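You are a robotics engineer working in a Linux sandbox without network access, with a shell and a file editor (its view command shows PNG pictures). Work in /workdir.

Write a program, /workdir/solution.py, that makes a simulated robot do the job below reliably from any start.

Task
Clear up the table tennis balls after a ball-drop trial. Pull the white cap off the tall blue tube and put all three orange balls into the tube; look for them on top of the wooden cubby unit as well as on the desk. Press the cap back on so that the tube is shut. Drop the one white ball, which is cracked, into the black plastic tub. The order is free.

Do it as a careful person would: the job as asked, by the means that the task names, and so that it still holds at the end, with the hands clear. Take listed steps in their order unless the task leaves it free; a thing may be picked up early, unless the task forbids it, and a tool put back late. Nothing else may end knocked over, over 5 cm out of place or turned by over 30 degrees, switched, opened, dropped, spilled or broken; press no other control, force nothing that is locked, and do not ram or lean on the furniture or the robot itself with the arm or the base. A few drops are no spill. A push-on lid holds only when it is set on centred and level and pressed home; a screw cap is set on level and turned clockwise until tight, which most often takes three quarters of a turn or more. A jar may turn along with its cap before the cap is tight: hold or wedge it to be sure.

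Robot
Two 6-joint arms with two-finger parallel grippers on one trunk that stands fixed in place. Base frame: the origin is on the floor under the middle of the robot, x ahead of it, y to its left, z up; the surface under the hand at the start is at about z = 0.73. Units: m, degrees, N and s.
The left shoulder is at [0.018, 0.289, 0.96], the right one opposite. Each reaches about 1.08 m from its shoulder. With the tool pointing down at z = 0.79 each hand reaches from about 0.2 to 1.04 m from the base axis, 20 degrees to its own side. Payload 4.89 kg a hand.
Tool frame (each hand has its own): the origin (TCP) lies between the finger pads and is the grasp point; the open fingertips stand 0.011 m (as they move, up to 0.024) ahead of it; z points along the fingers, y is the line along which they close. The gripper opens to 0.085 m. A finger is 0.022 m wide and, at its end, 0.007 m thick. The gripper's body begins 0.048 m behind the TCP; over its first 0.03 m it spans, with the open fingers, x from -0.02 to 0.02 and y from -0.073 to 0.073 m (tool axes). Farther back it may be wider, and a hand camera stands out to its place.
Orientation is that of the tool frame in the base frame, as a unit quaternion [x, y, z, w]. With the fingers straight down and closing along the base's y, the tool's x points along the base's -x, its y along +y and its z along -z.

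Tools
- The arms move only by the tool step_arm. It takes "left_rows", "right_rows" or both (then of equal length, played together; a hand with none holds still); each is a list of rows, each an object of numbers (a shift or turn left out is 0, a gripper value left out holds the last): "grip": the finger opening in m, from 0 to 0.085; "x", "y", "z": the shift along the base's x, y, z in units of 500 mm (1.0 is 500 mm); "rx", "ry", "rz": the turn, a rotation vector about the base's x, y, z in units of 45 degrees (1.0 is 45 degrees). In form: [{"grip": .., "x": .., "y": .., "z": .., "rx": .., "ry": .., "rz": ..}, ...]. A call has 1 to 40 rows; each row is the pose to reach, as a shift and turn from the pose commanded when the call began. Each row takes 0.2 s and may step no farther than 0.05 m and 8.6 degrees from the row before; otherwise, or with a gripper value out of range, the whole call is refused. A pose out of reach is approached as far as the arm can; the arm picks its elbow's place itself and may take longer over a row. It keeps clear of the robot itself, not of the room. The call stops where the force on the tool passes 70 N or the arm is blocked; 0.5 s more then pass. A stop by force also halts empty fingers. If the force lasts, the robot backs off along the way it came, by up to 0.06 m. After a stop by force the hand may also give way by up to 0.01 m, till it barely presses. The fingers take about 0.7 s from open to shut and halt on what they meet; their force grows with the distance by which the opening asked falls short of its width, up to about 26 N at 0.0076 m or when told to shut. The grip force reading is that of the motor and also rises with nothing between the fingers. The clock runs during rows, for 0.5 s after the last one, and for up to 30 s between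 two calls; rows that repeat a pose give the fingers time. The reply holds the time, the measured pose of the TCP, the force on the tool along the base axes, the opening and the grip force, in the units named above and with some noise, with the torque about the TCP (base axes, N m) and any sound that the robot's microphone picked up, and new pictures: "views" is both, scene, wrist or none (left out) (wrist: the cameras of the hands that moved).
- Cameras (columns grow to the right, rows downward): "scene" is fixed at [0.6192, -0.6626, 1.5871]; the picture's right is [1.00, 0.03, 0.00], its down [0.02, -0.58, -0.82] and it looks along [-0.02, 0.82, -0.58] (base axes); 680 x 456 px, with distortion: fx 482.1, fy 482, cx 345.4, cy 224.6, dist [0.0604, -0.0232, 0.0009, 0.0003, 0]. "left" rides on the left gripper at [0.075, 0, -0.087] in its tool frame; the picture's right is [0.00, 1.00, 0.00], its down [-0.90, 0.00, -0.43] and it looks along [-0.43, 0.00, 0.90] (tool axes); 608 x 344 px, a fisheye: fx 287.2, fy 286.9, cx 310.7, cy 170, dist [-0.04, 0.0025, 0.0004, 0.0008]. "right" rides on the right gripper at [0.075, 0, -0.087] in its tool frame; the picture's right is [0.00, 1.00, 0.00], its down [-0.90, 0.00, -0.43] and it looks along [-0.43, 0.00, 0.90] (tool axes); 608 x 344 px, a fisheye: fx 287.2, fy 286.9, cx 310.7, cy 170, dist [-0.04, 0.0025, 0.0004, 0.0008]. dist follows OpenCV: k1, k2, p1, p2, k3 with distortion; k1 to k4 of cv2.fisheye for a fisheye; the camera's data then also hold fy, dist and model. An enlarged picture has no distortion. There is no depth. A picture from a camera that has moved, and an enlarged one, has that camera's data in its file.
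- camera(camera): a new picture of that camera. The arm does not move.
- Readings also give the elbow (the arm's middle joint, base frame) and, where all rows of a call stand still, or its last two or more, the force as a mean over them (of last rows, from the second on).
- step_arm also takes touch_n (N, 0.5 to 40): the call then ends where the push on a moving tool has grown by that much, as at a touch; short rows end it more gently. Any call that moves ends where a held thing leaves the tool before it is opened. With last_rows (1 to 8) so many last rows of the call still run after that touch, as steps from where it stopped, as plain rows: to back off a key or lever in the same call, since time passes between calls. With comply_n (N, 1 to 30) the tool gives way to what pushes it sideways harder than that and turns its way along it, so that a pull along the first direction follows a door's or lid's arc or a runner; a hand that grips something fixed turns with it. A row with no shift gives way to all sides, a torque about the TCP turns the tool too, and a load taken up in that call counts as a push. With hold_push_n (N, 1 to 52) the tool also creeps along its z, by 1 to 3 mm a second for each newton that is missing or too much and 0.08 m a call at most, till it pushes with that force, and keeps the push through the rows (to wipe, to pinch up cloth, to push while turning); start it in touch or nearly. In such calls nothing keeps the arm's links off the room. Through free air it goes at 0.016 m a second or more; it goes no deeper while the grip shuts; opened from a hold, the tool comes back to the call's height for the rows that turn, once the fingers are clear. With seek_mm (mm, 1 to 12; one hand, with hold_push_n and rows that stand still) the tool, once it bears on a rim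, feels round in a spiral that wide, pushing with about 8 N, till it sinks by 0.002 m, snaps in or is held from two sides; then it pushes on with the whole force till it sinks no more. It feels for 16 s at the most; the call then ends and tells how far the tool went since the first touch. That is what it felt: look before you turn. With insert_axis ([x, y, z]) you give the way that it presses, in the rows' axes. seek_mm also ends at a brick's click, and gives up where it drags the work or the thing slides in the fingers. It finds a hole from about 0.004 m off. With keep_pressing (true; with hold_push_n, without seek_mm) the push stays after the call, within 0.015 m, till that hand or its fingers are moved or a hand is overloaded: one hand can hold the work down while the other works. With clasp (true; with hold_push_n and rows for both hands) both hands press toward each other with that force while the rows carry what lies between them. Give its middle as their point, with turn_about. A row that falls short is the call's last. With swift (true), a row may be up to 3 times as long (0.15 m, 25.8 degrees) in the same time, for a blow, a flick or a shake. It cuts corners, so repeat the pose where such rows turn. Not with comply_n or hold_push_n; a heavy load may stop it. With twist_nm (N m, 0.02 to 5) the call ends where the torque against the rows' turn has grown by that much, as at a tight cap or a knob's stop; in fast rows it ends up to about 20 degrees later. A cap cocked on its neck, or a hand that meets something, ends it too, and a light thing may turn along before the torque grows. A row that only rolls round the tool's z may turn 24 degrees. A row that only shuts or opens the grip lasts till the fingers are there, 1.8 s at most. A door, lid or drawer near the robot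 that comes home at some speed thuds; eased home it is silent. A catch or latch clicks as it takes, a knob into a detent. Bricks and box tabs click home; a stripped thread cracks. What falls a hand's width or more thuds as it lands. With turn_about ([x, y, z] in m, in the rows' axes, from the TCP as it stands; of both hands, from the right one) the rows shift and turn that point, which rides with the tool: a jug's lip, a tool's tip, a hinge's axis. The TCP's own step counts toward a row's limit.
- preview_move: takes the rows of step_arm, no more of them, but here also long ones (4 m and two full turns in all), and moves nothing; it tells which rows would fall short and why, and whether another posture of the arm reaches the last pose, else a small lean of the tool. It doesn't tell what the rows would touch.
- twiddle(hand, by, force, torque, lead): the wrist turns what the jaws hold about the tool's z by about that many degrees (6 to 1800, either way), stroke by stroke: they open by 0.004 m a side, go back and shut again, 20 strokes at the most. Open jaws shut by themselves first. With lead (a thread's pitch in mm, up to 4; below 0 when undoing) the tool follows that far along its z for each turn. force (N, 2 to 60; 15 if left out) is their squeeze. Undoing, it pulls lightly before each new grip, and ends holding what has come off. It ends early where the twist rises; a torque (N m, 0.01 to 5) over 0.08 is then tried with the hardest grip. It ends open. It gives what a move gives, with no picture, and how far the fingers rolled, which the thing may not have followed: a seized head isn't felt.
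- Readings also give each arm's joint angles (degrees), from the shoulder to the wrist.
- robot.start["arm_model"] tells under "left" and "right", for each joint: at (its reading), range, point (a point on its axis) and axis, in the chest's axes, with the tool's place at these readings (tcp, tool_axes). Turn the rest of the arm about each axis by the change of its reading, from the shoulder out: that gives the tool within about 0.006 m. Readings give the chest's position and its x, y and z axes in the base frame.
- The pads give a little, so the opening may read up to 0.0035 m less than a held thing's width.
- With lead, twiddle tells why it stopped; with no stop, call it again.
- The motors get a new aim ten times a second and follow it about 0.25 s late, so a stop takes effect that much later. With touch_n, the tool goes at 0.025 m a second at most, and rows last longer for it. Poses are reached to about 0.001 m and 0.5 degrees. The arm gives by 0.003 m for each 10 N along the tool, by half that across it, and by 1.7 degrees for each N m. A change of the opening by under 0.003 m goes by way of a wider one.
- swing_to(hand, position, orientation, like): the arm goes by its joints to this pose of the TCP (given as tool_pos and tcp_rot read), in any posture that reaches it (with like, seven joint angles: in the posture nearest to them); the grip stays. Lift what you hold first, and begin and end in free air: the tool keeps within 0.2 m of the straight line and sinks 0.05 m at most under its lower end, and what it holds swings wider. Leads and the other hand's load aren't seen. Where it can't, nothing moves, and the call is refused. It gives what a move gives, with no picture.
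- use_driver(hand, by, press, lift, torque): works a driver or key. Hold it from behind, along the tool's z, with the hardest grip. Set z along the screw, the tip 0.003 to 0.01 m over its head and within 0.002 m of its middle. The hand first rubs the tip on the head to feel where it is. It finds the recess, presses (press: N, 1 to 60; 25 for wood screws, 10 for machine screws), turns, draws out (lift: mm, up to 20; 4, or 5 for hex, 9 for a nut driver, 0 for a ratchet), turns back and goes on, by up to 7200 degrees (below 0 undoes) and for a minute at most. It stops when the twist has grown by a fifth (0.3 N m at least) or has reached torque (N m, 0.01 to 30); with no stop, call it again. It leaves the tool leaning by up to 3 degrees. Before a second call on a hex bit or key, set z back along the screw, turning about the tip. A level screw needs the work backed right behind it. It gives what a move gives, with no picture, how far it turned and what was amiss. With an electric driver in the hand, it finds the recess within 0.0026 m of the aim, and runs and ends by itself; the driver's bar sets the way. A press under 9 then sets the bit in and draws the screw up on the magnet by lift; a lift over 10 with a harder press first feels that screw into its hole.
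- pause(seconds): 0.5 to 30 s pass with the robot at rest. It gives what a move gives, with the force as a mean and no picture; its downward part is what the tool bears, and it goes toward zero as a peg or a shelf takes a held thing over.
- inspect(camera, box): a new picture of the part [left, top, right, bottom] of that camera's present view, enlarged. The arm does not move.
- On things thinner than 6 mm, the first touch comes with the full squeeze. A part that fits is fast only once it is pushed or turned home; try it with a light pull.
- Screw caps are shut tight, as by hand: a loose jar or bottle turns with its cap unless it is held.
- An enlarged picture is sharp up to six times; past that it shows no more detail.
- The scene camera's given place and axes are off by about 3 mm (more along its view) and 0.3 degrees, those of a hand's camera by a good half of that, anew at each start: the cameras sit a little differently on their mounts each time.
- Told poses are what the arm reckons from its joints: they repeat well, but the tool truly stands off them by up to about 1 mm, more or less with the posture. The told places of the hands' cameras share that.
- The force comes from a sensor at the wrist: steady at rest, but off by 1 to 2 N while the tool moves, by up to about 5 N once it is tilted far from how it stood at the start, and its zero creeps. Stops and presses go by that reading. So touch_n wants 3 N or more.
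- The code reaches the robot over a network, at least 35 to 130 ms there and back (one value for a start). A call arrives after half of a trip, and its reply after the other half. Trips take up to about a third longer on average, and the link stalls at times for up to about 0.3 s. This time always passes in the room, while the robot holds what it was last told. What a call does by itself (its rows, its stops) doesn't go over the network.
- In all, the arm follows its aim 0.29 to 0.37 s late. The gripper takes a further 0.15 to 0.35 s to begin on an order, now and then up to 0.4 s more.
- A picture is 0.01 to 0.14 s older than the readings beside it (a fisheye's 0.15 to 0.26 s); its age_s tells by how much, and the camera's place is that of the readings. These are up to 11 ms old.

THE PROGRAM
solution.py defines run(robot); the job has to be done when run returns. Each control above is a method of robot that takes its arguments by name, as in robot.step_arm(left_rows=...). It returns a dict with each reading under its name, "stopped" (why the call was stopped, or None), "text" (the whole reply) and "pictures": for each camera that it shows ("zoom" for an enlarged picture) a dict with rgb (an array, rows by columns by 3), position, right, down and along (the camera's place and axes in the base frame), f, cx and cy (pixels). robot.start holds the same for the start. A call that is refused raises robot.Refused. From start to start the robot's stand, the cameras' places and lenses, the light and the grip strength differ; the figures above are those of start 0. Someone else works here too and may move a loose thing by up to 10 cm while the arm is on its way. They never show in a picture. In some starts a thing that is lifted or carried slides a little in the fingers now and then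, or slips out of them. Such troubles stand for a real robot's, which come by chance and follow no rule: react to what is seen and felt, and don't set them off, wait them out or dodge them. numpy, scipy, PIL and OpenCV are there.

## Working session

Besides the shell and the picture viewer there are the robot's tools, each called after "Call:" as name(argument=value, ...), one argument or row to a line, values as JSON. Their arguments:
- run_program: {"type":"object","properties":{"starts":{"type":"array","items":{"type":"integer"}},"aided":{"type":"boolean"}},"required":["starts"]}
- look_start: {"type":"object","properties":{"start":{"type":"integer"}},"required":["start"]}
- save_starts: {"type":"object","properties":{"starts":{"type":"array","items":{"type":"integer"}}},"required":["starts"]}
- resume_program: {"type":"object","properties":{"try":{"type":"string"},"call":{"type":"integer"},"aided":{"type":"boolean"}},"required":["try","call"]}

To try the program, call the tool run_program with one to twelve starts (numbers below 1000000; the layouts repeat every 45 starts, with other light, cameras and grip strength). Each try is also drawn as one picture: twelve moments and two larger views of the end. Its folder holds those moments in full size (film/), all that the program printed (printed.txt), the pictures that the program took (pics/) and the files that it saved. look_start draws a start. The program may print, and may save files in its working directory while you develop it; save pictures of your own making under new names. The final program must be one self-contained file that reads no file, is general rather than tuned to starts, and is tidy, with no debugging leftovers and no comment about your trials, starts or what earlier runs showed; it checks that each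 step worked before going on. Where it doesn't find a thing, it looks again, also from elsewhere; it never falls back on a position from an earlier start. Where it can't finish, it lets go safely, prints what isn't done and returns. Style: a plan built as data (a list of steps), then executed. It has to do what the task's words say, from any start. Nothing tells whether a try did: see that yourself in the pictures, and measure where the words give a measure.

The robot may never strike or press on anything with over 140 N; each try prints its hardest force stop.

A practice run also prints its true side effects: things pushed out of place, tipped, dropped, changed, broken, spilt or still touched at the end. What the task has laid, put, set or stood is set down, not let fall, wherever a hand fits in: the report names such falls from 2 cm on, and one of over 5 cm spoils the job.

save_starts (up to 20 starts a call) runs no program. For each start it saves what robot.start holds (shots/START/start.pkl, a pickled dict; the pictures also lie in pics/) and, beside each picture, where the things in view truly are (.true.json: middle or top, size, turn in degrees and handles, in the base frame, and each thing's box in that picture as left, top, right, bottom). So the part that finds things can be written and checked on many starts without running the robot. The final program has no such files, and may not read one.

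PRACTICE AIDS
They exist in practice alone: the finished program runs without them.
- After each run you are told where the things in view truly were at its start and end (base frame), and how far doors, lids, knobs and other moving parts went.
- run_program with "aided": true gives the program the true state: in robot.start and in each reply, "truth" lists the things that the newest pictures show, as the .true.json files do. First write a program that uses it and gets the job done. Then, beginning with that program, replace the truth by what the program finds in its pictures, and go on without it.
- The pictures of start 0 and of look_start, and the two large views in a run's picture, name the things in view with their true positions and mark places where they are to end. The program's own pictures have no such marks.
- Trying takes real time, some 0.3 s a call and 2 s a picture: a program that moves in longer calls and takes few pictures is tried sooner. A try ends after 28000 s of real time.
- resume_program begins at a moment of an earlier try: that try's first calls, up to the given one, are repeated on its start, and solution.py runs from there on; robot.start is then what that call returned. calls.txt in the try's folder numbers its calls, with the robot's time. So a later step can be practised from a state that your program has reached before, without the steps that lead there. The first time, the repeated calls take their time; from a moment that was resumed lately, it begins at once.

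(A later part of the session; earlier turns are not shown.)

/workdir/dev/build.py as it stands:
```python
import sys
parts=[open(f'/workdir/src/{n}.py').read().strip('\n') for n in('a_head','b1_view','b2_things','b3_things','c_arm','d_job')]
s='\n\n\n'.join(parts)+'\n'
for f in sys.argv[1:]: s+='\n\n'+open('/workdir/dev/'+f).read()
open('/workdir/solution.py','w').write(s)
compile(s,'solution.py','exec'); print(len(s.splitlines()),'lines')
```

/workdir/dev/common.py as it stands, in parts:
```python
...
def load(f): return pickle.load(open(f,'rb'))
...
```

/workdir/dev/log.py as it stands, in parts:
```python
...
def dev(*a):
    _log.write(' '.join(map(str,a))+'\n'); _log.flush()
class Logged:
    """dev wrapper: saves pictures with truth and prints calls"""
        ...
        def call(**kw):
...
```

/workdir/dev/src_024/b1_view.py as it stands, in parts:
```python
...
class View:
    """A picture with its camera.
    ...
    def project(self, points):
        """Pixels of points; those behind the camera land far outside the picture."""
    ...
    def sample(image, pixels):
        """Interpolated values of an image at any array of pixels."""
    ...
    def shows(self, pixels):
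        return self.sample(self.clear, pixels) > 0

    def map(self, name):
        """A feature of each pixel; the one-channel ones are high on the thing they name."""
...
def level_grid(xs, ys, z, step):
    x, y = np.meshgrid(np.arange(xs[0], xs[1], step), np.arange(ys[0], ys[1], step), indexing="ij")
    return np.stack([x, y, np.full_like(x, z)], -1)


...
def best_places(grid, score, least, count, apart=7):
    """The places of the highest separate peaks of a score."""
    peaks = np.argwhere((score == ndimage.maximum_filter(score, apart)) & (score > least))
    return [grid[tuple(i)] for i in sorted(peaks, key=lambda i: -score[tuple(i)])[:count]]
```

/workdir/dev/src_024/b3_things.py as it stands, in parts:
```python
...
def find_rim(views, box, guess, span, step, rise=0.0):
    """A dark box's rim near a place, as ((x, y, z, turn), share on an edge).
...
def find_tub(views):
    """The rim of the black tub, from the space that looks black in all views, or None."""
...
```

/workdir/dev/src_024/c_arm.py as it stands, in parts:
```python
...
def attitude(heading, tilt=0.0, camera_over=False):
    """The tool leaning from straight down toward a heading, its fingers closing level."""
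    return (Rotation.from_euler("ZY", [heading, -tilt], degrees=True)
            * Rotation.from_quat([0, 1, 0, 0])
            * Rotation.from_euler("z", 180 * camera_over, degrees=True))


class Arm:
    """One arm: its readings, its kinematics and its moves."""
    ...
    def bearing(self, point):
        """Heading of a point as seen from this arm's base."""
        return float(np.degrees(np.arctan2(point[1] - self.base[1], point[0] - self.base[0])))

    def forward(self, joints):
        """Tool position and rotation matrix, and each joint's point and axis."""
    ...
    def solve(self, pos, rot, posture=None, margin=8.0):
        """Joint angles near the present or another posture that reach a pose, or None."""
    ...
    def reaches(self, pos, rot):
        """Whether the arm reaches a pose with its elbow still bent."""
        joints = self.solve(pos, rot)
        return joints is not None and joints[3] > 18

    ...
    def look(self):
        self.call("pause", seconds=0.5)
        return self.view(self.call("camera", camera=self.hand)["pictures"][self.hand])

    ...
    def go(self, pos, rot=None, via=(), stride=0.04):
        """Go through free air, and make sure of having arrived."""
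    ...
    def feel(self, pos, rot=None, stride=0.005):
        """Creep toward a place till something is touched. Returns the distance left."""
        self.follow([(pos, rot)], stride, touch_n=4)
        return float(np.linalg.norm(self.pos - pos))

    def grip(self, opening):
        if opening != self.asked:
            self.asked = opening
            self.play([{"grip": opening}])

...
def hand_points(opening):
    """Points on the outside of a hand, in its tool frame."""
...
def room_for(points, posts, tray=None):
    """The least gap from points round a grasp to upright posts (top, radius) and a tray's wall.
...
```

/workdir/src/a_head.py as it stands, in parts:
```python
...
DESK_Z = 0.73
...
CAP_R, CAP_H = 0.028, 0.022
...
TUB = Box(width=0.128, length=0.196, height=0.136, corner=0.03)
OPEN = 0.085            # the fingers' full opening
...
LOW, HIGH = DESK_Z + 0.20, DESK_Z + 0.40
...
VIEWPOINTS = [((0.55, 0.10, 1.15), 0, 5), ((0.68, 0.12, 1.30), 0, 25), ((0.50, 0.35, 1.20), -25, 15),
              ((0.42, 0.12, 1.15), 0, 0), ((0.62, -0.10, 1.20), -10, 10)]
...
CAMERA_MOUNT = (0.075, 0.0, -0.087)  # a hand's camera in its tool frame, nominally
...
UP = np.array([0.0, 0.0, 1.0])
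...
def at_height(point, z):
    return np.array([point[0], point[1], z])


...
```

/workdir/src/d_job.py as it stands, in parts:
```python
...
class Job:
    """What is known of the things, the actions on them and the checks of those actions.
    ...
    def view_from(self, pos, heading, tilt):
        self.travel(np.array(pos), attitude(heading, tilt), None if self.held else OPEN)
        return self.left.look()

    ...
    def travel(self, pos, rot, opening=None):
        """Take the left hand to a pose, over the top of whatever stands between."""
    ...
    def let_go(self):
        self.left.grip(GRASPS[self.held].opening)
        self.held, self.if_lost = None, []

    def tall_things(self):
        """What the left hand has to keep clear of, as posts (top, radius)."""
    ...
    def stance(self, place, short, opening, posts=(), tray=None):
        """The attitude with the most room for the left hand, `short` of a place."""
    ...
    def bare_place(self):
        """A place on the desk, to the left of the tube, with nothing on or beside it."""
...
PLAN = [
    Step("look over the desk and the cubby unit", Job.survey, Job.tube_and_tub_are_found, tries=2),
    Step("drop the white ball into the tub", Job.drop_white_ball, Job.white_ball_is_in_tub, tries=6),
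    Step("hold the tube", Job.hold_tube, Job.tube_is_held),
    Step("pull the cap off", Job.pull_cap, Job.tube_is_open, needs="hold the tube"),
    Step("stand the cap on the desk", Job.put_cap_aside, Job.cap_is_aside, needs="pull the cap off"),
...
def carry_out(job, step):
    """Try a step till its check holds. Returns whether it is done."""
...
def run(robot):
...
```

View /workdir/dev/t1.png

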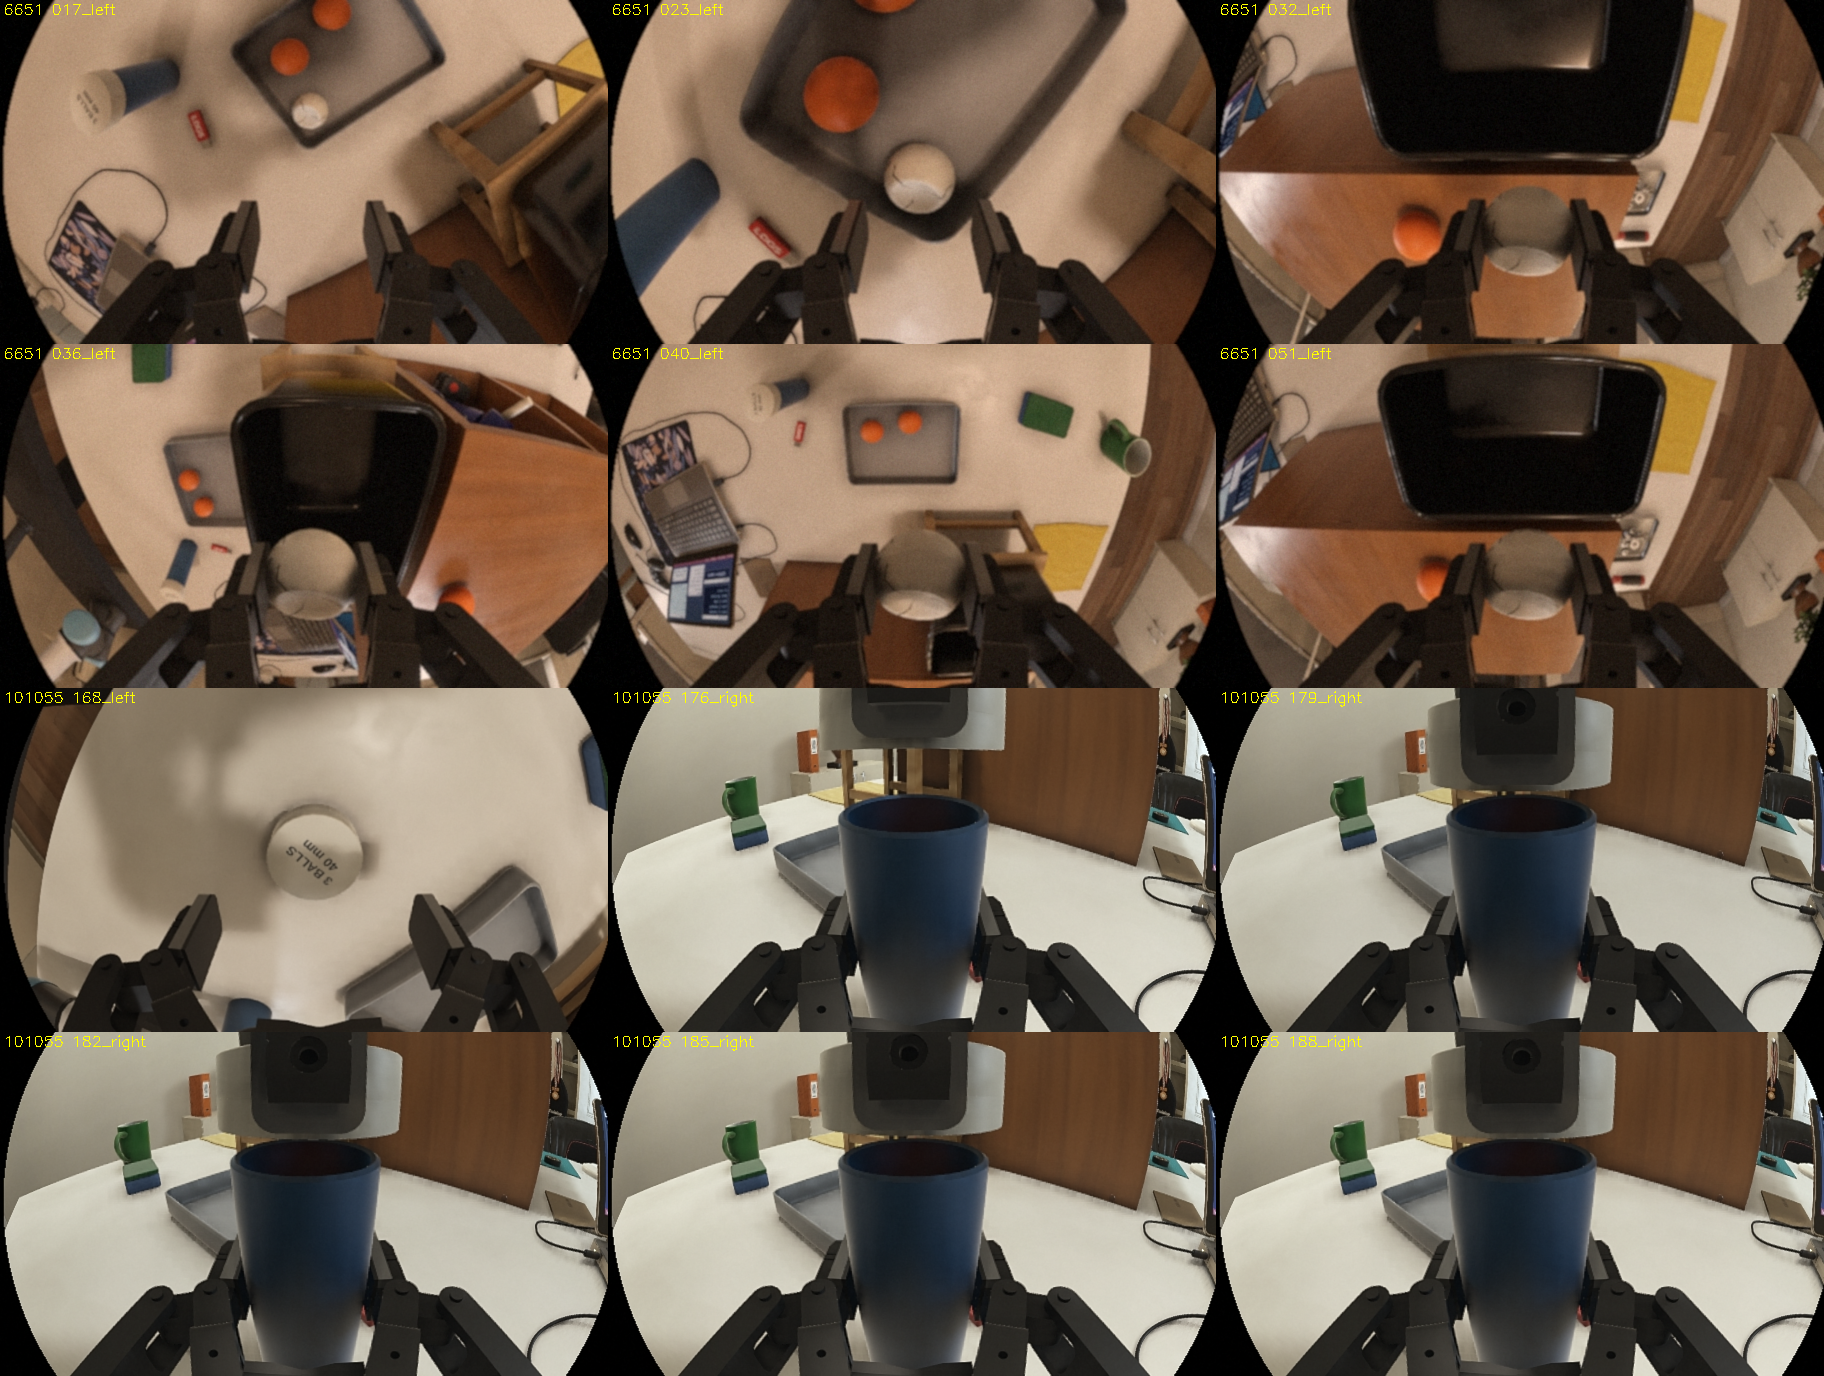

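```bash
cd /workdir && cat >> dev/common.py <<'E'
import json
def picview(path,opening=OPEN):
    j=json.load(open(path+'.json')); j['rgb']=cv2.imread(path+'.png')[:,:,::-1]
    if 'scene' in path: return View(j)
    A=np.array([j['right'],j['down'],j['along']]); T=np.array([[0,1,0],[-0.9013,0,-0.4332],[-0.4332,0,0.9013]])
    rot=Rotation.from_matrix(A.T@T); pos=np.array(j['position'])-rot.apply(CAMERA_MOUNT)
    return View(j,(pos,rot,opening))
def pics(run,cam): return [f[:-4] for f in sorted(glob.glob(run+f'/pics/*_{cam}.png'))]
E
cat > dev/t38.py <<'E'
exec(open('/workdir/dev/common.py').read())
np.set_printoptions(precision=3)
from multiprocessing import Pool
def one(run):
    views=[picview(pics(run,'scene')[0]),picview(pics(run,'right')[0])]+[picview(p) for p in pics(run,'left')[:4]]
    log=[]; fr=globals()['find_rim']
    def spy(*a):
        r=fr(*a); log.append((a[2],r)); return r
    globals()['find_rim']=spy
    t=time.time(); r=find_tub(views); globals()['find_rim']=fr
    return run.split('/')[-1],r,log,round(time.time()-t,1)
with Pool(4) as p:
    for r in p.map(one,sorted(glob.glob('/workdir/runs/026_*'))+sorted(glob.glob('/workdir/runs/014_*'))): print(*r)
E
nproc; python3 dev/t38.py
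```

```text
2
026_start101055 [0.817 0.217 1.022 0.007] [(array([0.835, 0.19 , 1.053]), (array([0.817, 0.217, 1.022, 0.007]), 0.6800930345829447))] 1.7
026_start146 [ 0.821  0.212  1.018 -0.001] [(array([0.82 , 0.205, 1.053]), (array([ 0.821,  0.212,  1.018, -0.001]), 0.7321910589513644)), (array([1.015, 0.175, 0.858]), (array([0.997, 0.223, 0.891, 0.003]), 0.27601350148518883))] 2.5
026_start211156 [0.82  0.265 1.021 0.002] [(array([0.835, 0.25 , 1.053]), (array([0.82 , 0.265, 1.021, 0.002]), 0.7615478354156333))] 1.6
026_start247 [0.817 0.264 1.023 0.002] [(array([0.835, 0.28 , 1.068]), (array([0.817, 0.264, 1.023, 0.002]), 0.6794258373205742)), (array([1.03 , 0.265, 0.858]), (array([ 1.04 ,  0.275,  0.887, -1.571]), 0.3722716084233037))] 2.4
026_start3348 [0.869 0.212 1.021 0.019] [(array([0.88 , 0.205, 1.053]), (array([0.869, 0.212, 1.021, 0.019]), 0.7011494252873564)), (array([1.09 , 0.175, 0.858]), (array([ 1.142,  0.188,  0.872, -1.565]), 0.3464702806974712))] 2.8
026_start4449 [ 0.822  0.215  1.019 -0.005] [(array([0.85 , 0.19 , 1.038]), (array([ 0.822,  0.215,  1.019, -0.005]), 0.6195044829466633)), (array([ 0.85 , -0.59 ,  0.858]), (array([ 0.823, -0.633,  0.786, -1.413]), 0.5733730578548694))] 2.4
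026_start45 [ 0.883  0.213  1.017 -0.001] [(array([0.88 , 0.19 , 1.038]), (array([ 0.883,  0.213,  1.017, -0.001]), 0.6082474226804123)), (array([1.09 , 0.175, 0.858]), (array([1.047, 0.222, 0.915, 0.024]), 0.2967772254331864))] 2.8
026_start55550 [ 0.817  0.215  1.027 -0.006] [(array([0.85 , 0.19 , 1.038]), (array([ 0.817,  0.215,  1.027, -0.006]), 0.6111111111111112))] 1.2
026_start6651 [0.853 0.217 0.998 0.001] [(array([0.91 , 0.205, 0.933]), (array([0.853, 0.217, 0.998, 0.001]), 0.4319491719090661))] 1.4
026_start77752 [ 0.822  0.215  1.019 -0.005] [(array([0.835, 0.22 , 1.053]), (array([ 0.822,  0.215,  1.019, -0.005]), 0.7279278764100833)), (array([1.03 , 0.205, 0.873]), (array([0.996, 0.226, 0.894, 0.   ]), 0.2840308961414155))] 3.1
026_start8853 [ 0.826  0.214  1.019 -0.001] [(array([0.85 , 0.19 , 1.023]), (array([ 0.826,  0.214,  1.019, -0.001]), 0.668320557781469)), (array([1.03 , 0.19 , 0.858]), (array([ 1.058,  0.191,  0.875, -1.567]), 0.39615186638788347))] 1.9
026_start99954 [ 0.871  0.212  1.019 -0.001] [(array([0.88 , 0.205, 1.053]), (array([ 0.871,  0.212,  1.019, -0.001]), 0.6801967518852357)), (array([ 0.31 , -0.14 ,  1.053]), (array([ 0.261, -0.111,  1.058, -0.   ]), 0.17593291401863098))] 2.7
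014_start1001 [ 0.822  0.215  1.019 -0.005] [(array([0.85 , 0.19 , 1.038]), (array([ 0.822,  0.215,  1.019, -0.005]), 0.7005369124873992))] 1.4
014_start20502 [0.816 0.215 1.025 0.002] [(array([1.03 , 0.175, 0.873]), (array([ 1.055,  0.19 ,  0.879, -1.557]), 0.3316062176165803)), (array([0.82 , 0.22 , 1.068]), (array([0.816, 0.215, 1.025, 0.002]), 0.6432473754882813))] 3.1
014_start333333 [0.871 0.212 1.028 0.007] [(array([1.075, 0.175, 0.888]), (array([ 1.013,  0.187,  0.9  , -1.579]), 0.23873607148515416)), (array([0.865, 0.205, 1.068]), (array([0.871, 0.212, 1.028, 0.007]), 0.6502732240437158))] 2.1
014_start38 [ 0.819  0.214  1.024 -0.005] [(array([0.835, 0.205, 1.053]), (array([ 0.819,  0.214,  1.024, -0.005]), 0.6934673366834171)), (array([ 0.85 , -0.59 ,  0.858]), (array([ 0.852, -0.721,  0.744, -1.495]), 0.5907745748607035))] 2.6
014_start39 [ 0.822  0.218  1.022 -0.006] [(array([0.835, 0.205, 1.053]), (array([ 0.822,  0.218,  1.022, -0.006]), 0.7266606349571079))] 1.4
014_start40 [ 0.82   0.212  1.024 -0.002] [(array([0.835, 0.205, 1.053]), (array([ 0.82 ,  0.212,  1.024, -0.002]), 0.5311508891738463)), (array([1.045, 0.175, 0.858]), (array([ 1.065,  0.226,  0.851, -0.023]), 0.27045160277276975))] 2.2
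014_start41 [0.829 0.218 1.017 0.   ] [(array([0.835, 0.19 , 1.053]), (array([0.829, 0.218, 1.017, 0.   ]), 0.5118782445004112))] 1.4
014_start42 [ 0.813  0.211  1.031 -0.004] [(array([0.835, 0.22 , 1.053]), (array([ 0.813,  0.211,  1.031, -0.004]), 0.5959595959595959))] 1.4
014_start43 [ 0.816  0.214  1.025 -0.006] [(array([0.835, 0.19 , 1.053]), (array([ 0.816,  0.214,  1.025, -0.006]), 0.6755208636990827))] 1.4
014_start44 [ 0.827  0.215  1.02  -0.012] [(array([0.835, 0.19 , 1.053]), (array([ 0.827,  0.215,  1.02 , -0.012]), 0.6436334654342296))] 1.5
014_start747474 [0.819 0.263 1.024 0.017] [(array([0.835, 0.265, 1.053]), (array([0.819, 0.263, 1.024, 0.017]), 0.6733668341708543)), (array([1.03 , 0.265, 0.858]), (array([ 1.036,  0.271,  0.893, -1.569]), 0.3823573147809064))] 2.3
014_start999001 [ 0.825  0.262  1.021 -0.   ] [(array([0.835, 0.295, 1.053]), (array([ 0.825,  0.262,  1.021, -0.   ]), 0.5875856317401502)), (array([ 0.655, -0.59 ,  1.143]), (array([ 0.698, -0.548,  1.1  ,  0.603]), 0.2617458701133728))] 1.3
```

```bash
cd /workdir && cp -r src dev/src_026 && grep -n "def find_tub" -A 20 src/b3_things.py | head -60; cat > dev/t39.py <<'E'
exec(open('/workdir/dev/common.py').read())
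np.set_printoptions(precision=3)
from multiprocessing import Pool
def find_tub2(views,log):
    step = 0.015
    grid = np.stack([level_grid((0.25, 1.15), (-0.65, 0.65), z, step)
                     for z in np.arange(DESK_Z + step, DESK_Z + 0.45, step)], 2)
    black = seen = 0
    for view in views:
        pixels, light = view.project(grid), view.map("light")
        shown = view.shows(pixels)
        dark = view.sample(light, pixels) < np.percentile(light[view.clear > 0], 75) - 0.9
        black, seen = black + (dark & shown), seen + shown
    score = ndimage.uniform_filter((black / np.maximum(seen, 3)) ** 3, (8, 8, 7), mode="constant")
    rims=[]
    for middle in best_places(grid, score, 0.2, 3, apart=9):
        rim, a = find_rim(views, TUB, middle + TUB.height / 2 * UP, 0.048, 0.012, 0.054)
        rim2, b = find_rim(views, TUB, rim, 0.048, 0.012, 0.054)
        i=np.unravel_index(np.argmin(np.linalg.norm(grid-(rim2[:3]-TUB.height/2*UP),axis=-1)),score.shape)
        log.append('\n     %s -> %s %.2f -> %s %.2f black %.2f'%(middle,rim,a,rim2,b,score[i]))
def one(run):
    views=[picview(pics(run,'scene')[0]),picview(pics(run,'right')[0])]+[picview(p) for p in pics(run,'left')[:4]]
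    log=[]; t=time.time(); find_tub2(views,log)
    return run.split('/')[-1],round(time.time()-t,1),*log
with Pool(2) as p:
    for r in p.map(one,sorted(glob.glob('/workdir/runs/026_*'))+sorted(glob.glob('/workdir/runs/014_*'))): print(*r)
E
python3 dev/t39.py
```

```text
7:def find_tube(views, near=None):
8-    """The foot of the blue tube, anywhere on the desk or near a place, or None."""
9-    grid = (level_grid((0.2, 1.0), (-0.6, 0.6), DESK_Z, 0.006) if near is None
10-            else grid_around(at_height(near, DESK_Z), 0.14, 0.004))
11-    score = 0
12-    for view in views:
13-        front = grid + TUBE_R * unit((view.origin - grid) * [1, 1, 0])
14-        front = view.project(front[..., None, :] + np.linspace(0.03, 0.09, 5)[:, None] * UP)
15-        usual = np.median(view.map("blue")[view.clear > 0])
16-        blue = (view.sample(view.map("blue"), front) > usual + 0.09).mean(-1)
17-        outlines = tube_outline(grid, view.origin, 5)
18-        score = score + blue * view.match(outlines, "dark", 1.5, 0.04, signed=True)
19-    for guess in best_places(grid, score, 0.35 * min(len(views), 3), 3):
20-        foot, on_edge = fit(views, tube_outline, guess,
21-                            [("dark", 6, 0.04), ("dim", 3, 0.02), ("dim", 2, 0.02)], free=(0, 1))
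22-        if on_edge > 0.5:
23-            return foot
24-    return None
25-
26-
27-def blue_height(view, foot):
--
56:def find_tub(views):
57-    """The rim of the black tub, from the space that looks black in all views, or None."""
58-    step = 0.015
59-    grid = np.stack([level_grid((0.25, 1.15), (-0.65, 0.65), z, step)
60-                     for z in np.arange(DESK_Z + step, DESK_Z + 0.45, step)], 2)
61-    black = seen = 0
62-    for view in views:
63-        pixels, light = view.project(grid), view.map("light")
64-        shown = view.shows(pixels)
65-        dark = view.sample(light, pixels) < np.percentile(light[view.clear > 0], 75) - 0.9
66-        black, seen = black + (dark & shown), seen + shown
67-    score = ndimage.uniform_filter((black / np.maximum(seen, 3)) ** 3, (8, 8, 7), mode="constant")
68-    rims = [find_rim(views, TUB, middle + TUB.height / 2 * UP, 0.048, 0.012, 0.054)
69-            for middle in best_places(grid, score, 0.2, 2, apart=15)]
70-    rim, on_edge = max(rims, key=lambda found: found[1], default=(None, 0))
71-    return rim if on_edge > 0.35 else None
72-
73-
74-def measure_cap_from_side(view, expected):
75-    """The middle of the cap's lower edge and its lean about the line of sight, or None."""
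76-    ahead = unit(at_height(expected - view.origin, 0))
026_start101055 1.2 
     [0.835 0.19  0.985] -> [0.817 0.217 1.022 0.007] 0.68 -> [0.817 0.217 1.022 0.005] 0.68 black 0.89
026_start146 2.2 
     [0.82  0.205 0.985] -> [ 0.821  0.212  1.018 -0.001] 0.73 -> [ 0.821  0.212  1.018 -0.   ] 0.73 black 0.87 
     [1.015 0.175 0.79 ] -> [0.997 0.223 0.891 0.003] 0.28 -> [0.997 0.271 0.887 0.003] 0.30 black 0.66
026_start211156 1.1 
     [0.835 0.25  0.985] -> [0.82  0.265 1.021 0.002] 0.76 -> [0.82  0.265 1.021 0.003] 0.76 black 0.81
026_start247 2.3 
     [0.835 0.28  1.   ] -> [0.817 0.264 1.023 0.002] 0.68 -> [0.817 0.264 1.023 0.   ] 0.68 black 0.78 
     [1.03  0.265 0.79 ] -> [ 1.04   0.275  0.887 -1.571] 0.37 -> [ 1.01   0.308  0.886 -0.076] 0.28 black 0.70
026_start3348 3.2 
     [0.88  0.205 0.985] -> [0.869 0.212 1.021 0.019] 0.70 -> [0.869 0.212 1.021 0.017] 0.71 black 0.79 
     [1.09  0.175 0.79 ] -> [ 1.142  0.188  0.872 -1.565] 0.35 -> [1.112 0.195 0.892 1.575] 0.28 black 0.74 
     [0.31  0.04  0.955] -> [ 0.266 -0.     1.074 -1.572] 0.23 -> [0.218 0.039 1.073 0.058] 0.17 black 0.23
026_start4449 2.1 
     [0.85 0.19 0.97] -> [ 0.822  0.215  1.019 -0.005] 0.62 -> [ 0.822  0.215  1.019 -0.005] 0.62 black 0.74 
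     [ 0.85 -0.59  0.79] -> [ 0.823 -0.633  0.786 -1.413] 0.57 -> [ 0.861 -0.731  0.731 -1.551] 0.61 black 0.05
026_start45 3.3 
     [0.88 0.19 0.97] -> [ 0.883  0.213  1.017 -0.001] 0.61 -> [ 0.883  0.213  1.017 -0.001] 0.61 black 0.88 
     [1.09  0.175 0.79 ] -> [1.047 0.222 0.915 0.024] 0.30 -> [ 1.08   0.26   0.916 -1.401] 0.27 black 0.67 
     [0.31 0.04 0.91] -> [ 0.276  0.102  0.965 -0.001] 0.22 -> [0.276 0.087 0.965 0.001] 0.23 black 0.26
026_start55550 2.2 
     [0.85 0.19 0.97] -> [ 0.817  0.215  1.027 -0.006] 0.61 -> [ 0.817  0.215  1.027 -0.007] 0.61 black 0.78 
     [1.015 0.205 0.805] -> [ 1.054  0.193  0.881 -1.563] 0.36 -> [ 1.054  0.192  0.881 -1.564] 0.37 black 0.76
026_start6651 1.1 
     [0.91  0.205 0.865] -> [0.853 0.217 0.998 0.001] 0.43 -> [ 0.822  0.215  1.02  -0.007] 0.69 black 0.79
026_start77752 2.2 
     [0.835 0.22  0.985] -> [ 0.822  0.215  1.019 -0.005] 0.73 -> [ 0.822  0.215  1.019 -0.005] 0.73 black 0.85 
     [1.03  0.205 0.805] -> [0.996 0.226 0.894 0.   ] 0.28 -> [ 0.925  0.235  0.946 -0.01 ] 0.27 black 0.50
026_start8853 2.2 
     [0.85  0.19  0.955] -> [ 0.826  0.214  1.019 -0.001] 0.67 -> [ 0.826  0.214  1.019 -0.003] 0.66 black 0.77 
     [1.03 0.19 0.79] -> [ 1.058  0.191  0.875 -1.567] 0.40 -> [ 1.059  0.191  0.875 -1.565] 0.39 black 0.80
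026_start99954 3.3 
     [0.88  0.205 0.985] -> [ 0.871  0.212  1.019 -0.001] 0.68 -> [ 0.87   0.213  1.02  -0.002] 0.67 black 0.78 
     [ 0.31  -0.14   0.985] -> [ 0.261 -0.111  1.058 -0.   ] 0.18 -> [ 0.233 -0.052  1.101  1.566] 0.23 black 0.09 
     [0.28 0.01 0.91] -> [ 0.242  0.047  0.917 -0.003] 0.28 -> [ 0.242  0.047  0.916 -0.   ] 0.28 black 0.09
014_start1001 1.1 
     [0.85 0.19 0.97] -> [ 0.822  0.215  1.019 -0.005] 0.70 -> [ 0.822  0.215  1.019 -0.004] 0.70 black 0.77
014_start20502 2.1 
     [1.03  0.175 0.805] -> [ 1.055  0.19   0.879 -1.557] 0.33 -> [ 1.054  0.19   0.879 -1.554] 0.33 black 0.87 
     [0.82 0.22 1.  ] -> [0.816 0.215 1.025 0.002] 0.64 -> [0.816 0.215 1.025 0.002] 0.63 black 0.83
014_start333333 3.1 
     [1.075 0.175 0.82 ] -> [ 1.013  0.187  0.9   -1.579] 0.24 -> [1.033 0.175 0.949 1.555] 0.29 black 0.93 
     [0.865 0.205 1.   ] -> [0.871 0.212 1.028 0.007] 0.65 -> [0.871 0.212 1.028 0.008] 0.65 black 0.66 
     [ 0.31  -0.035  0.865] -> [ 0.255 -0.012  0.961  0.008] 0.13 -> [ 0.215  0.023  0.926 -1.567] 0.16 black 0.22
014_start38 3.2 
     [0.835 0.205 0.985] -> [ 0.819  0.214  1.024 -0.005] 0.69 -> [ 0.819  0.214  1.024 -0.005] 0.69 black 0.81 
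     [1.03  0.175 0.79 ] -> [0.982 0.225 0.907 0.003] 0.24 -> [0.982 0.224 0.907 0.003] 0.25 black 0.47 
     [ 0.85 -0.59  0.79] -> [ 0.852 -0.721  0.744 -1.495] 0.59 -> [ 0.86  -0.735  0.734 -1.543] 0.60 black 0.05
014_start39 1.1 
     [0.835 0.205 0.985] -> [ 0.822  0.218  1.022 -0.006] 0.73 -> [ 0.822  0.218  1.022 -0.006] 0.72 black 0.82
014_start40 2.2 
     [0.835 0.205 0.985] -> [ 0.82   0.212  1.024 -0.002] 0.53 -> [ 0.82   0.212  1.024 -0.007] 0.54 black 0.79 
     [1.045 0.175 0.79 ] -> [ 1.065  0.226  0.851 -0.023] 0.27 -> [ 1.076  0.191  0.867 -1.567] 0.33 black 0.76
014_start41 1.1 
     [0.835 0.19  0.985] -> [0.829 0.218 1.017 0.   ] 0.51 -> [0.821 0.217 1.021 0.017] 0.54 black 0.80
014_start42 2.2 
     [0.835 0.22  0.985] -> [ 0.813  0.211  1.031 -0.004] 0.60 -> [0.82  0.215 1.026 0.007] 0.60 black 0.77 
     [1.03  0.175 0.79 ] -> [ 1.049  0.193  0.886 -1.561] 0.36 -> [ 1.053  0.192  0.883 -1.554] 0.34 black 0.46
014_start43 2.2 
     [0.835 0.19  0.985] -> [ 0.816  0.214  1.025 -0.006] 0.68 -> [ 0.821  0.213  1.022 -0.004] 0.69 black 0.81 
     [1.015 0.175 0.805] -> [0.999 0.224 0.895 0.001] 0.24 -> [ 0.952  0.211  0.929 -0.029] 0.26 black 0.50
014_start44 1.2 
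     [0.835 0.19  0.985] -> [ 0.827  0.215  1.02  -0.012] 0.64 -> [ 0.827  0.215  1.02  -0.013] 0.63 black 0.83
014_start747474 2.3 
     [0.835 0.265 0.985] -> [0.819 0.263 1.024 0.017] 0.67 -> [0.819 0.263 1.024 0.011] 0.68 black 0.79 
     [1.03  0.265 0.79 ] -> [ 1.036  0.271  0.893 -1.569] 0.38 -> [ 1.037  0.271  0.892 -1.568] 0.38 black 0.83
014_start999001 2.3 
     [0.835 0.295 0.985] -> [ 0.825  0.262  1.021 -0.   ] 0.59 -> [ 0.825  0.262  1.021 -0.   ] 0.60 black 0.80 
     [ 0.655 -0.59   1.075] -> [ 0.698 -0.548  1.1    0.603] 0.26 -> [ 0.637 -0.569  1.064 -0.358] 0.27 black 0.09
```

```bash
cd /workdir && python3 - <<'E'
p='src/b3_things.py'; s=open(p).read()
old=s[s.index("    rims = [find_rim(views, TUB, middle"):s.index("    rim, on_edge = max(rims")]
new='''    rims = []
    for middle in best_places(grid, score, 0.2, 3, apart=9):
        rim = middle + TUB.height / 2 * UP
        for _ in range(2):
            rim, on_edge = find_rim(views, TUB, rim, 0.048, 0.012, 0.054)
        inside = np.linalg.norm(grid - rim[:3] + TUB.height / 2 * UP, axis=-1) < step
        if score[inside].max(initial=0) > 0.3:
            rims.append((rim, on_edge))
'''
open(p,'w').write(s.replace(old,new))
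E
cat > dev/t38.py <<'E'
exec(open('/workdir/dev/common.py').read())
np.set_printoptions(precision=3)
from multiprocessing import Pool
def one(run):
    L=pics(run,'left'); sc=picview(pics(run,'scene')[0])
    views=[sc,picview(pics(run,'right')[0])]+[picview(p) for p in L[:4]]
    return run.split('/')[-1],find_tub(views),find_tub([sc]+views[3:])
with Pool(2) as p:
    for r in p.map(one,sorted(glob.glob('/workdir/runs/026_*'))+sorted(glob.glob('/workdir/runs/014_*'))): print(*r)
E
python3 dev/t38.py
cat > dev/t40.py <<'E'
exec(open('/workdir/dev/common.py').read())
d=load(sorted(glob.glob('/workdir/shots/*/start.pkl'))[0])
class R: start=d
arm=Arm(R,'left',d)
for place in ([0.43,0.06,0.76],[0.43,0.11,0.76],[0.43,0.25,0.76],[0.56,0.38,0.76],[0.38,0.03,0.76]):
  for tilt in (50,78):
    print(place,tilt,'bearing',round(arm.bearing(place)))
    for h in (-135,-120,-105,-90,-75,-60,-45,-30,0):
        q=arm.solve(np.array(place),attitude(h,tilt,True))
        if q is not None: print('   ',h,q.round(),'wrist z',arm.forward(q)[2][3:,2])
r=load(sorted(glob.glob('/workdir/runs/025_start27/rep_*'))[-3]); print([t for t in r['truth'] if 'cap' in t['name']])
E
python3 dev/t40.py
```

```text
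026_start101055 [0.817 0.217 1.022 0.005] [ 0.815  0.212  1.025 -0.01 ]
026_start146 [ 0.821  0.212  1.018 -0.   ] [ 0.821  0.213  1.019 -0.004]
026_start211156 [0.82  0.265 1.021 0.003] [0.82  0.265 1.021 0.001]
026_start247 [0.817 0.264 1.023 0.   ] [0.817 0.259 1.023 0.002]
026_start3348 [0.869 0.212 1.021 0.017] [0.868 0.212 1.021 0.009]
026_start4449 [ 0.822  0.215  1.019 -0.005] [ 0.822  0.215  1.02  -0.003]
026_start45 [ 0.883  0.213  1.017 -0.001] [ 0.883  0.213  1.017 -0.002]
026_start55550 [ 0.817  0.215  1.027 -0.007] [ 0.817  0.215  1.026 -0.004]
026_start6651 [ 0.822  0.215  1.02  -0.007] [ 0.819  0.215  1.021 -0.012]
026_start77752 [ 0.822  0.215  1.019 -0.005] [ 0.822  0.215  1.019 -0.003]
026_start8853 [ 0.826  0.214  1.019 -0.003] [ 0.826  0.215  1.019 -0.002]
026_start99954 [ 0.87   0.213  1.02  -0.002] [ 0.87   0.213  1.02  -0.001]
014_start1001 [ 0.822  0.215  1.019 -0.004] [ 0.822  0.215  1.019 -0.005]
014_start20502 [0.816 0.215 1.025 0.002] [0.816 0.215 1.025 0.001]
014_start333333 [0.871 0.212 1.028 0.008] [ 0.87   0.212  1.027 -0.006]
014_start38 [ 0.819  0.214  1.024 -0.005] [ 0.819  0.214  1.024 -0.007]
014_start39 [ 0.822  0.218  1.022 -0.006] [0.819 0.218 1.023 0.036]
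014_start40 [ 0.82   0.212  1.024 -0.007] [0.829 0.213 1.018 0.002]
014_start41 [0.821 0.217 1.021 0.017] [0.819 0.216 1.022 0.015]
014_start42 [0.82  0.215 1.026 0.007] [ 0.813  0.211  1.031 -0.002]
014_start43 [ 0.821  0.213  1.022 -0.004] [ 0.816  0.214  1.025 -0.004]
014_start44 [ 0.827  0.215  1.02  -0.013] [ 0.822  0.214  1.023 -0.001]
014_start747474 [0.819 0.263 1.024 0.011] [0.818 0.263 1.024 0.02 ]
014_start999001 [ 0.825  0.262  1.021 -0.   ] [0.817 0.263 1.021 0.062]
[0.43, 0.06, 0.76] 50 bearing -44
    -135 [ 10.  36.   0. 113. 115.  51.  43.] wrist z [0.97 0.97 0.85]
    -120 [  8.  33.   0. 122. 132.  45.  58.] wrist z [0.96 0.96 0.85]
    -105 [  6.  34.   0. 131. 155.  41.  77.] wrist z [0.93 0.93 0.85]
    -90 [  6.  38.   0. 138. 184.  40. 100.] wrist z [0.9  0.9  0.85]
    -75 [  8.  45.   0. 142. 212.  45. 124.] wrist z [0.87 0.87 0.85]
    -60 [ 13.  50.   0. 143. 232.  56. 145.] wrist z [0.85 0.85 0.85]
    -45 [ 20.  52.   0. 143. 242.  71. 163.] wrist z [0.84 0.84 0.85]
    0 [  44.   48.    0.  133.  223.  122. -149.] wrist z [0.85 0.85 0.85]
[0.43, 0.06, 0.76] 78 bearing -44
    -135 [  6.  49.   0. 100.  77.  40.  14.] wrist z [0.91 0.9  0.79]
    -120 [  2.  45.   0. 112.  92.  30.  22.] wrist z [0.9  0.9  0.79]
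    -105 [ -0.  43.   0. 126. 117.  19.  37.] wrist z [0.89 0.89 0.79]
    -90 [ -2.  54.   0. 137. 184.  12.  82.] wrist z [0.82 0.82 0.79]
    -75 [ -0.  72.   0. 132. 254.  19. 141.] wrist z [0.73 0.73 0.79]
    0 [  49.   71.    0.  120.  263.  138. -166.] wrist z [0.72 0.72 0.79]
[0.43, 0.11, 0.76] 50 bearing -40
    -135 [  5.  34.   0. 116. 112.  54.  38.] wrist z [0.98 0.98 0.85]
    -120 [  2.  31.   0. 125. 127.  47.  50.] wrist z [0.96 0.96 0.85]
    -105 [ -0.  31.   0. 134. 147.  42.  67.] wrist z [0.95 0.95 0.85]
    -90 [ -1.  35.   0. 142. 175.  40.  88.] wrist z [0.92 0.92 0.85]
    -75 [ -1.  42.   0. 147. 206.  42. 112.] wrist z [0.89 0.89 0.85]
    -60 [  3.  50.   0. 148. 232.  50. 135.] wrist z [0.86 0.86 0.85]
    -45 [ 10.  54.   0. 148. 247.  64. 156.] wrist z [0.85 0.85 0.85]
    0 [  37.   50.    0.  139.  233.  118. -154.] wrist z [0.85 0.85 0.85]
[0.43, 0.11, 0.76] 78 bearing -40
    -135 [  1.  48.   0. 102.  77.  45.  12.] wrist z [0.91 0.91 0.79]
    -120 [ -3.  44.   0. 114.  89.  35.  18.] wrist z [0.9  0.9  0.79]
    -105 [ -7.  41.   0. 126. 107.  25.  27.] wrist z [0.9  0.9  0.79]
    -90 [-10.  44.   0. 139. 145.  15.  51.] wrist z [0.87 0.87 0.79]
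    -75 [-10.  69.   0. 141. 233.  13. 113.] wrist z [0.77 0.77 0.79]
[0.43, 0.25, 0.76] 50 bearing -25
    -135 [-11.  31.   0. 119. 105.  65.  23.] wrist z [0.99 0.99 0.85]
    -120 [-16.  28.   0. 127. 114.  58.  32.] wrist z [0.98 0.98 0.85]
    -105 [-20.  26.   0. 135. 127.  51.  43.] wrist z [0.97 0.97 0.85]
    -90 [-24.  25.   0. 144. 144.  45.  56.] wrist z [0.96 0.96 0.85]
    -75 [-26.  29.   0. 153. 169.  41.  73.] wrist z [0.94 0.94 0.85]
[0.43, 0.25, 0.76] 78 bearing -25
    -135 [-14.  47.   0. 105.  75.  60.   7.] wrist z [0.91 0.91 0.79]
    -120 [-20.  43.   0. 114.  83.  51.  10.] wrist z [0.91 0.91 0.79]
    -105 [-26.  41.   0. 124.  92.  42.  14.] wrist z [0.91 0.91 0.79]
    -90 [-31.  39.   0. 134. 105.  33.  19.] wrist z [0.9  0.9  0.79]
    -75 [-36.  40.   0. 146. 126.  24.  28.] wrist z [0.9  0.9  0.79]
[0.56, 0.38, 0.76] 50 bearing -5
    -135 [-20.  42.   0.  94.  89.  71.  16.] wrist z [0.99 0.99 0.85]
    -120 [-24.  39.   0. 101.  97.  63.  25.] wrist z [0.99 0.99 0.85]
    -105 [-28.  36.   0. 110. 107.  56.  35.] wrist z [0.98 0.98 0.85]
    -90 [-31.  33.   0. 119. 120.  49.  47.] wrist z [0.97 0.97 0.85]
    -75 [-34.  32.   0. 128. 139.  43.  62.] wrist z [0.95 0.95 0.85]
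    -60 [-35.  34.   0. 136. 165.  40.  82.] wrist z [0.93 0.93 0.85]
    -45 [-35.  40.   0. 142. 194.  41. 106.] wrist z [0.89 0.89 0.85]
    -30 [-32.  47.   0. 145. 221.  48. 130.] wrist z [0.87 0.87 0.85]
[0.56, 0.38, 0.76] 78 bearing -5
    -135 [-22.  59.   0.  76.  57.  68.   5.] wrist z [0.91 0.91 0.79]
    -120 [-27.  55.   0.  85.  64.  58.   8.] wrist z [0.91 0.91 0.79]
    -105 [-32.  50.   0.  95.  72.  48.  11.] wrist z [0.91 0.91 0.79]
    -90 [-36.  46.   0. 107.  83.  38.  16.] wrist z [0.9  0.9  0.79]
    -75 [-40.  43.   0. 119.  99.  27.  25.] wrist z [0.9  0.9  0.79]
    -60 [-42.  43.   0. 132. 130.  17.  44.] wrist z [0.88 0.88 0.79]
    -45 [-43.  62.   0. 140. 211.  12.  99.] wrist z [0.79 0.79 0.79]
[0.38, 0.03, 0.76] 50 bearing -51
    -135 [ 15.  34.   0. 119. 122.  48.  48.] wrist z [0.97 0.97 0.85]
    -120 [ 13.  32.   0. 128. 141.  43.  64.] wrist z [0.95 0.95 0.85]
    -105 [ 11.  35.   0. 136. 167.  40.  84.] wrist z [0.92 0.92 0.85]
    -90 [ 12.  40.   0. 142. 196.  41. 108.] wrist z [0.89 0.89 0.85]
    -75 [ 15.  47.   0. 145. 223.  48. 132.] wrist z [0.86 0.86 0.85]
    -60 [ 21.  52.   0. 145. 240.  61. 152.] wrist z [0.85 0.85 0.85]
    0 [  52.   47.    0.  133.  217.  127. -141.] wrist z [0.86 0.86 0.85]
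[0.38, 0.03, 0.76] 78 bearing -51
    -135 [ 10.  46.   0. 107.  84.  37.  17.] wrist z [0.9  0.9  0.79]
    -120 [  7.  43.   0. 119. 100.  26.  26.] wrist z [0.9  0.9  0.79]
    -105 [  4.  44.   0. 133. 135.  16.  47.] wrist z [0.88 0.88 0.79]
    -90 [  3.  64.   0. 138. 218.  12. 106.] wrist z [0.78 0.78 0.79]
    0 [  58.   70.    0.  119.  257.  146. -161.] wrist z [0.72 0.72 0.79]
[{'name': 'ball tube cap', 'centre': [0.5, -0.119, 0.889], 'size': [0.056, 0.056, 0.022], 'yaw': -167.0, 'tilt': 2, 'foot_top_z': [0.877, 0.901]}]
```

```bash
cd /workdir && cat > dev/e7.py <<'E'
# dev: stand the cap on its side in several places and record views
def run(robot):
    robot=Logged(robot); job=Job(robot); left=job.left
    for i in (0,2,3): carry_out(job,PLAN[i])
    rng=np.random.default_rng(int(robot.start['pictures']['left']['rgb'].sum())%10000)
    def cap():
        robot.tag='x'; left.call('camera',camera='scene')
        t=[t for t in robot.truth if t['name']=='ball tube cap']
        return (np.array(t[0]['centre']),t[0]['tilt']) if t else (None,None)
    def far(tag):
        for i,vp in enumerate(VIEWPOINTS):
            robot.tag='%s-far%d'%(tag,i); job.view_from(*vp)
        left.call('camera',camera='scene')
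    y=job.tube[1]
    c=np.array([0.44,y+0.25,DESK_Z+CAP_R]); h=left.bearing(c)-75
    rot=attitude(h,80,camera_over=True)
    job.travel(at_height(c,LOW),attitude(h,0,True)); left.go(at_height(c,LOW),rot)
    tcp=c-rot.apply(0.012*UP)
    left.go(tcp+0.03*UP,stride=0.02); left.feel(tcp-0.004*UP,stride=0.003); left.grip(0.064); job.let_go(); left.go(left.pos+0.1*UP,stride=0.02)
    left.go(at_height(c,LOW),attitude(h,0,True))
    tray=job.leads['white ball'][0]+[-0.036,0.067,0]
    places=[np.array([rng.uniform(0.36,0.46),y+rng.uniform(0.15,0.3),0]),np.array([tray[0]+0.02,tray[1]+0.15,0]),
            np.array([tray[0]-0.115,tray[1]+rng.uniform(-0.02,0.05),0]),np.array([tray[0]+0.025,tray[1]+0.045,0]),np.array([0.43,y+0.2,0])]
    for k in range(6):
        job.travel(np.array(VIEWPOINTS[2][0]),attitude(-25,15),OPEN)
        t,tilt=cap(); dev('cap',k,t,tilt,'heading',h)
        if t is None:
            left.look(); t=[np.array(t['centre']) for t in robot.truth if t['name']=='ball tube cap'][0]; tilt=90
        if not 60<tilt<120: dev('fell'); break
        c=t
        if k in (0,2,3): far('w%d_%d'%(k,h))
        lead=at_height(c,DESK_Z+CAP_H)+np.r_[rng.uniform(-0.05,0.05,2),0]; lead[1]=max(lead[1],y+0.12); lead[0]=min(lead[0],tray[0]+0.03)
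        robot.tag='w%d_%d-near'%(k,h); rot=job.stance(lead,0.22,OPEN); job.travel(lead-rot.apply(0.22*UP),rot,OPEN); left.look()
        pts=hand_points(OPEN)
        rot=max((attitude(h),attitude(h+180)),key=lambda r:min(room_for(c+r.apply(pts),job.tall_things()),0.01)+left.reaches(c,r)+0.001*rng.random())
        robot.tag='w%d_%d-close'%(k,h); left.go(c+0.18*UP,rot); left.feel(c+0.06*UP,stride=0.02); left.look()
        left.go(c+0.04*UP); left.feel(c+0.001*UP); left.grip(0.04); job.held='cap'; left.go(left.pos+0.05*UP,stride=0.02)
        robot.tag='w%d_%d-held'%(k,h); left.look()
        if k==5: break
        c=at_height(places[k],DESK_Z+CAP_R+0.002*(k==3))
        for _ in range(50):
            h=rng.uniform(-180,180) if k!=3 else rng.uniform(-30,30); rot=attitude(h)
            if left.reaches(c,rot) and room_for(c+rot.apply(pts),job.tall_things(),np.r_[tray[:2],DESK_Z+0.032,0])>0.002: break
        job.travel(c+0.04*UP,rot); left.feel(c-0.005*UP,stride=0.003); left.grip(0.064); job.let_go(); left.go(c+0.08*UP,stride=0.02)
    if job.held:
        robot.tag='lay'
        c=job.bare_place()+0.028*UP; rot=attitude(left.bearing(c)-70,50,True)
        left.go(c+0.035*UP,rot,via=[(at_height(c,LOW),rot)]); left.feel(c-0.009*UP,stride=0.003); job.let_go(); left.go(c+0.07*UP)
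    far('flat'); dev('end',cap())
E
python3 dev/build.py log.py e7.py
```

```text
1525 lines
```

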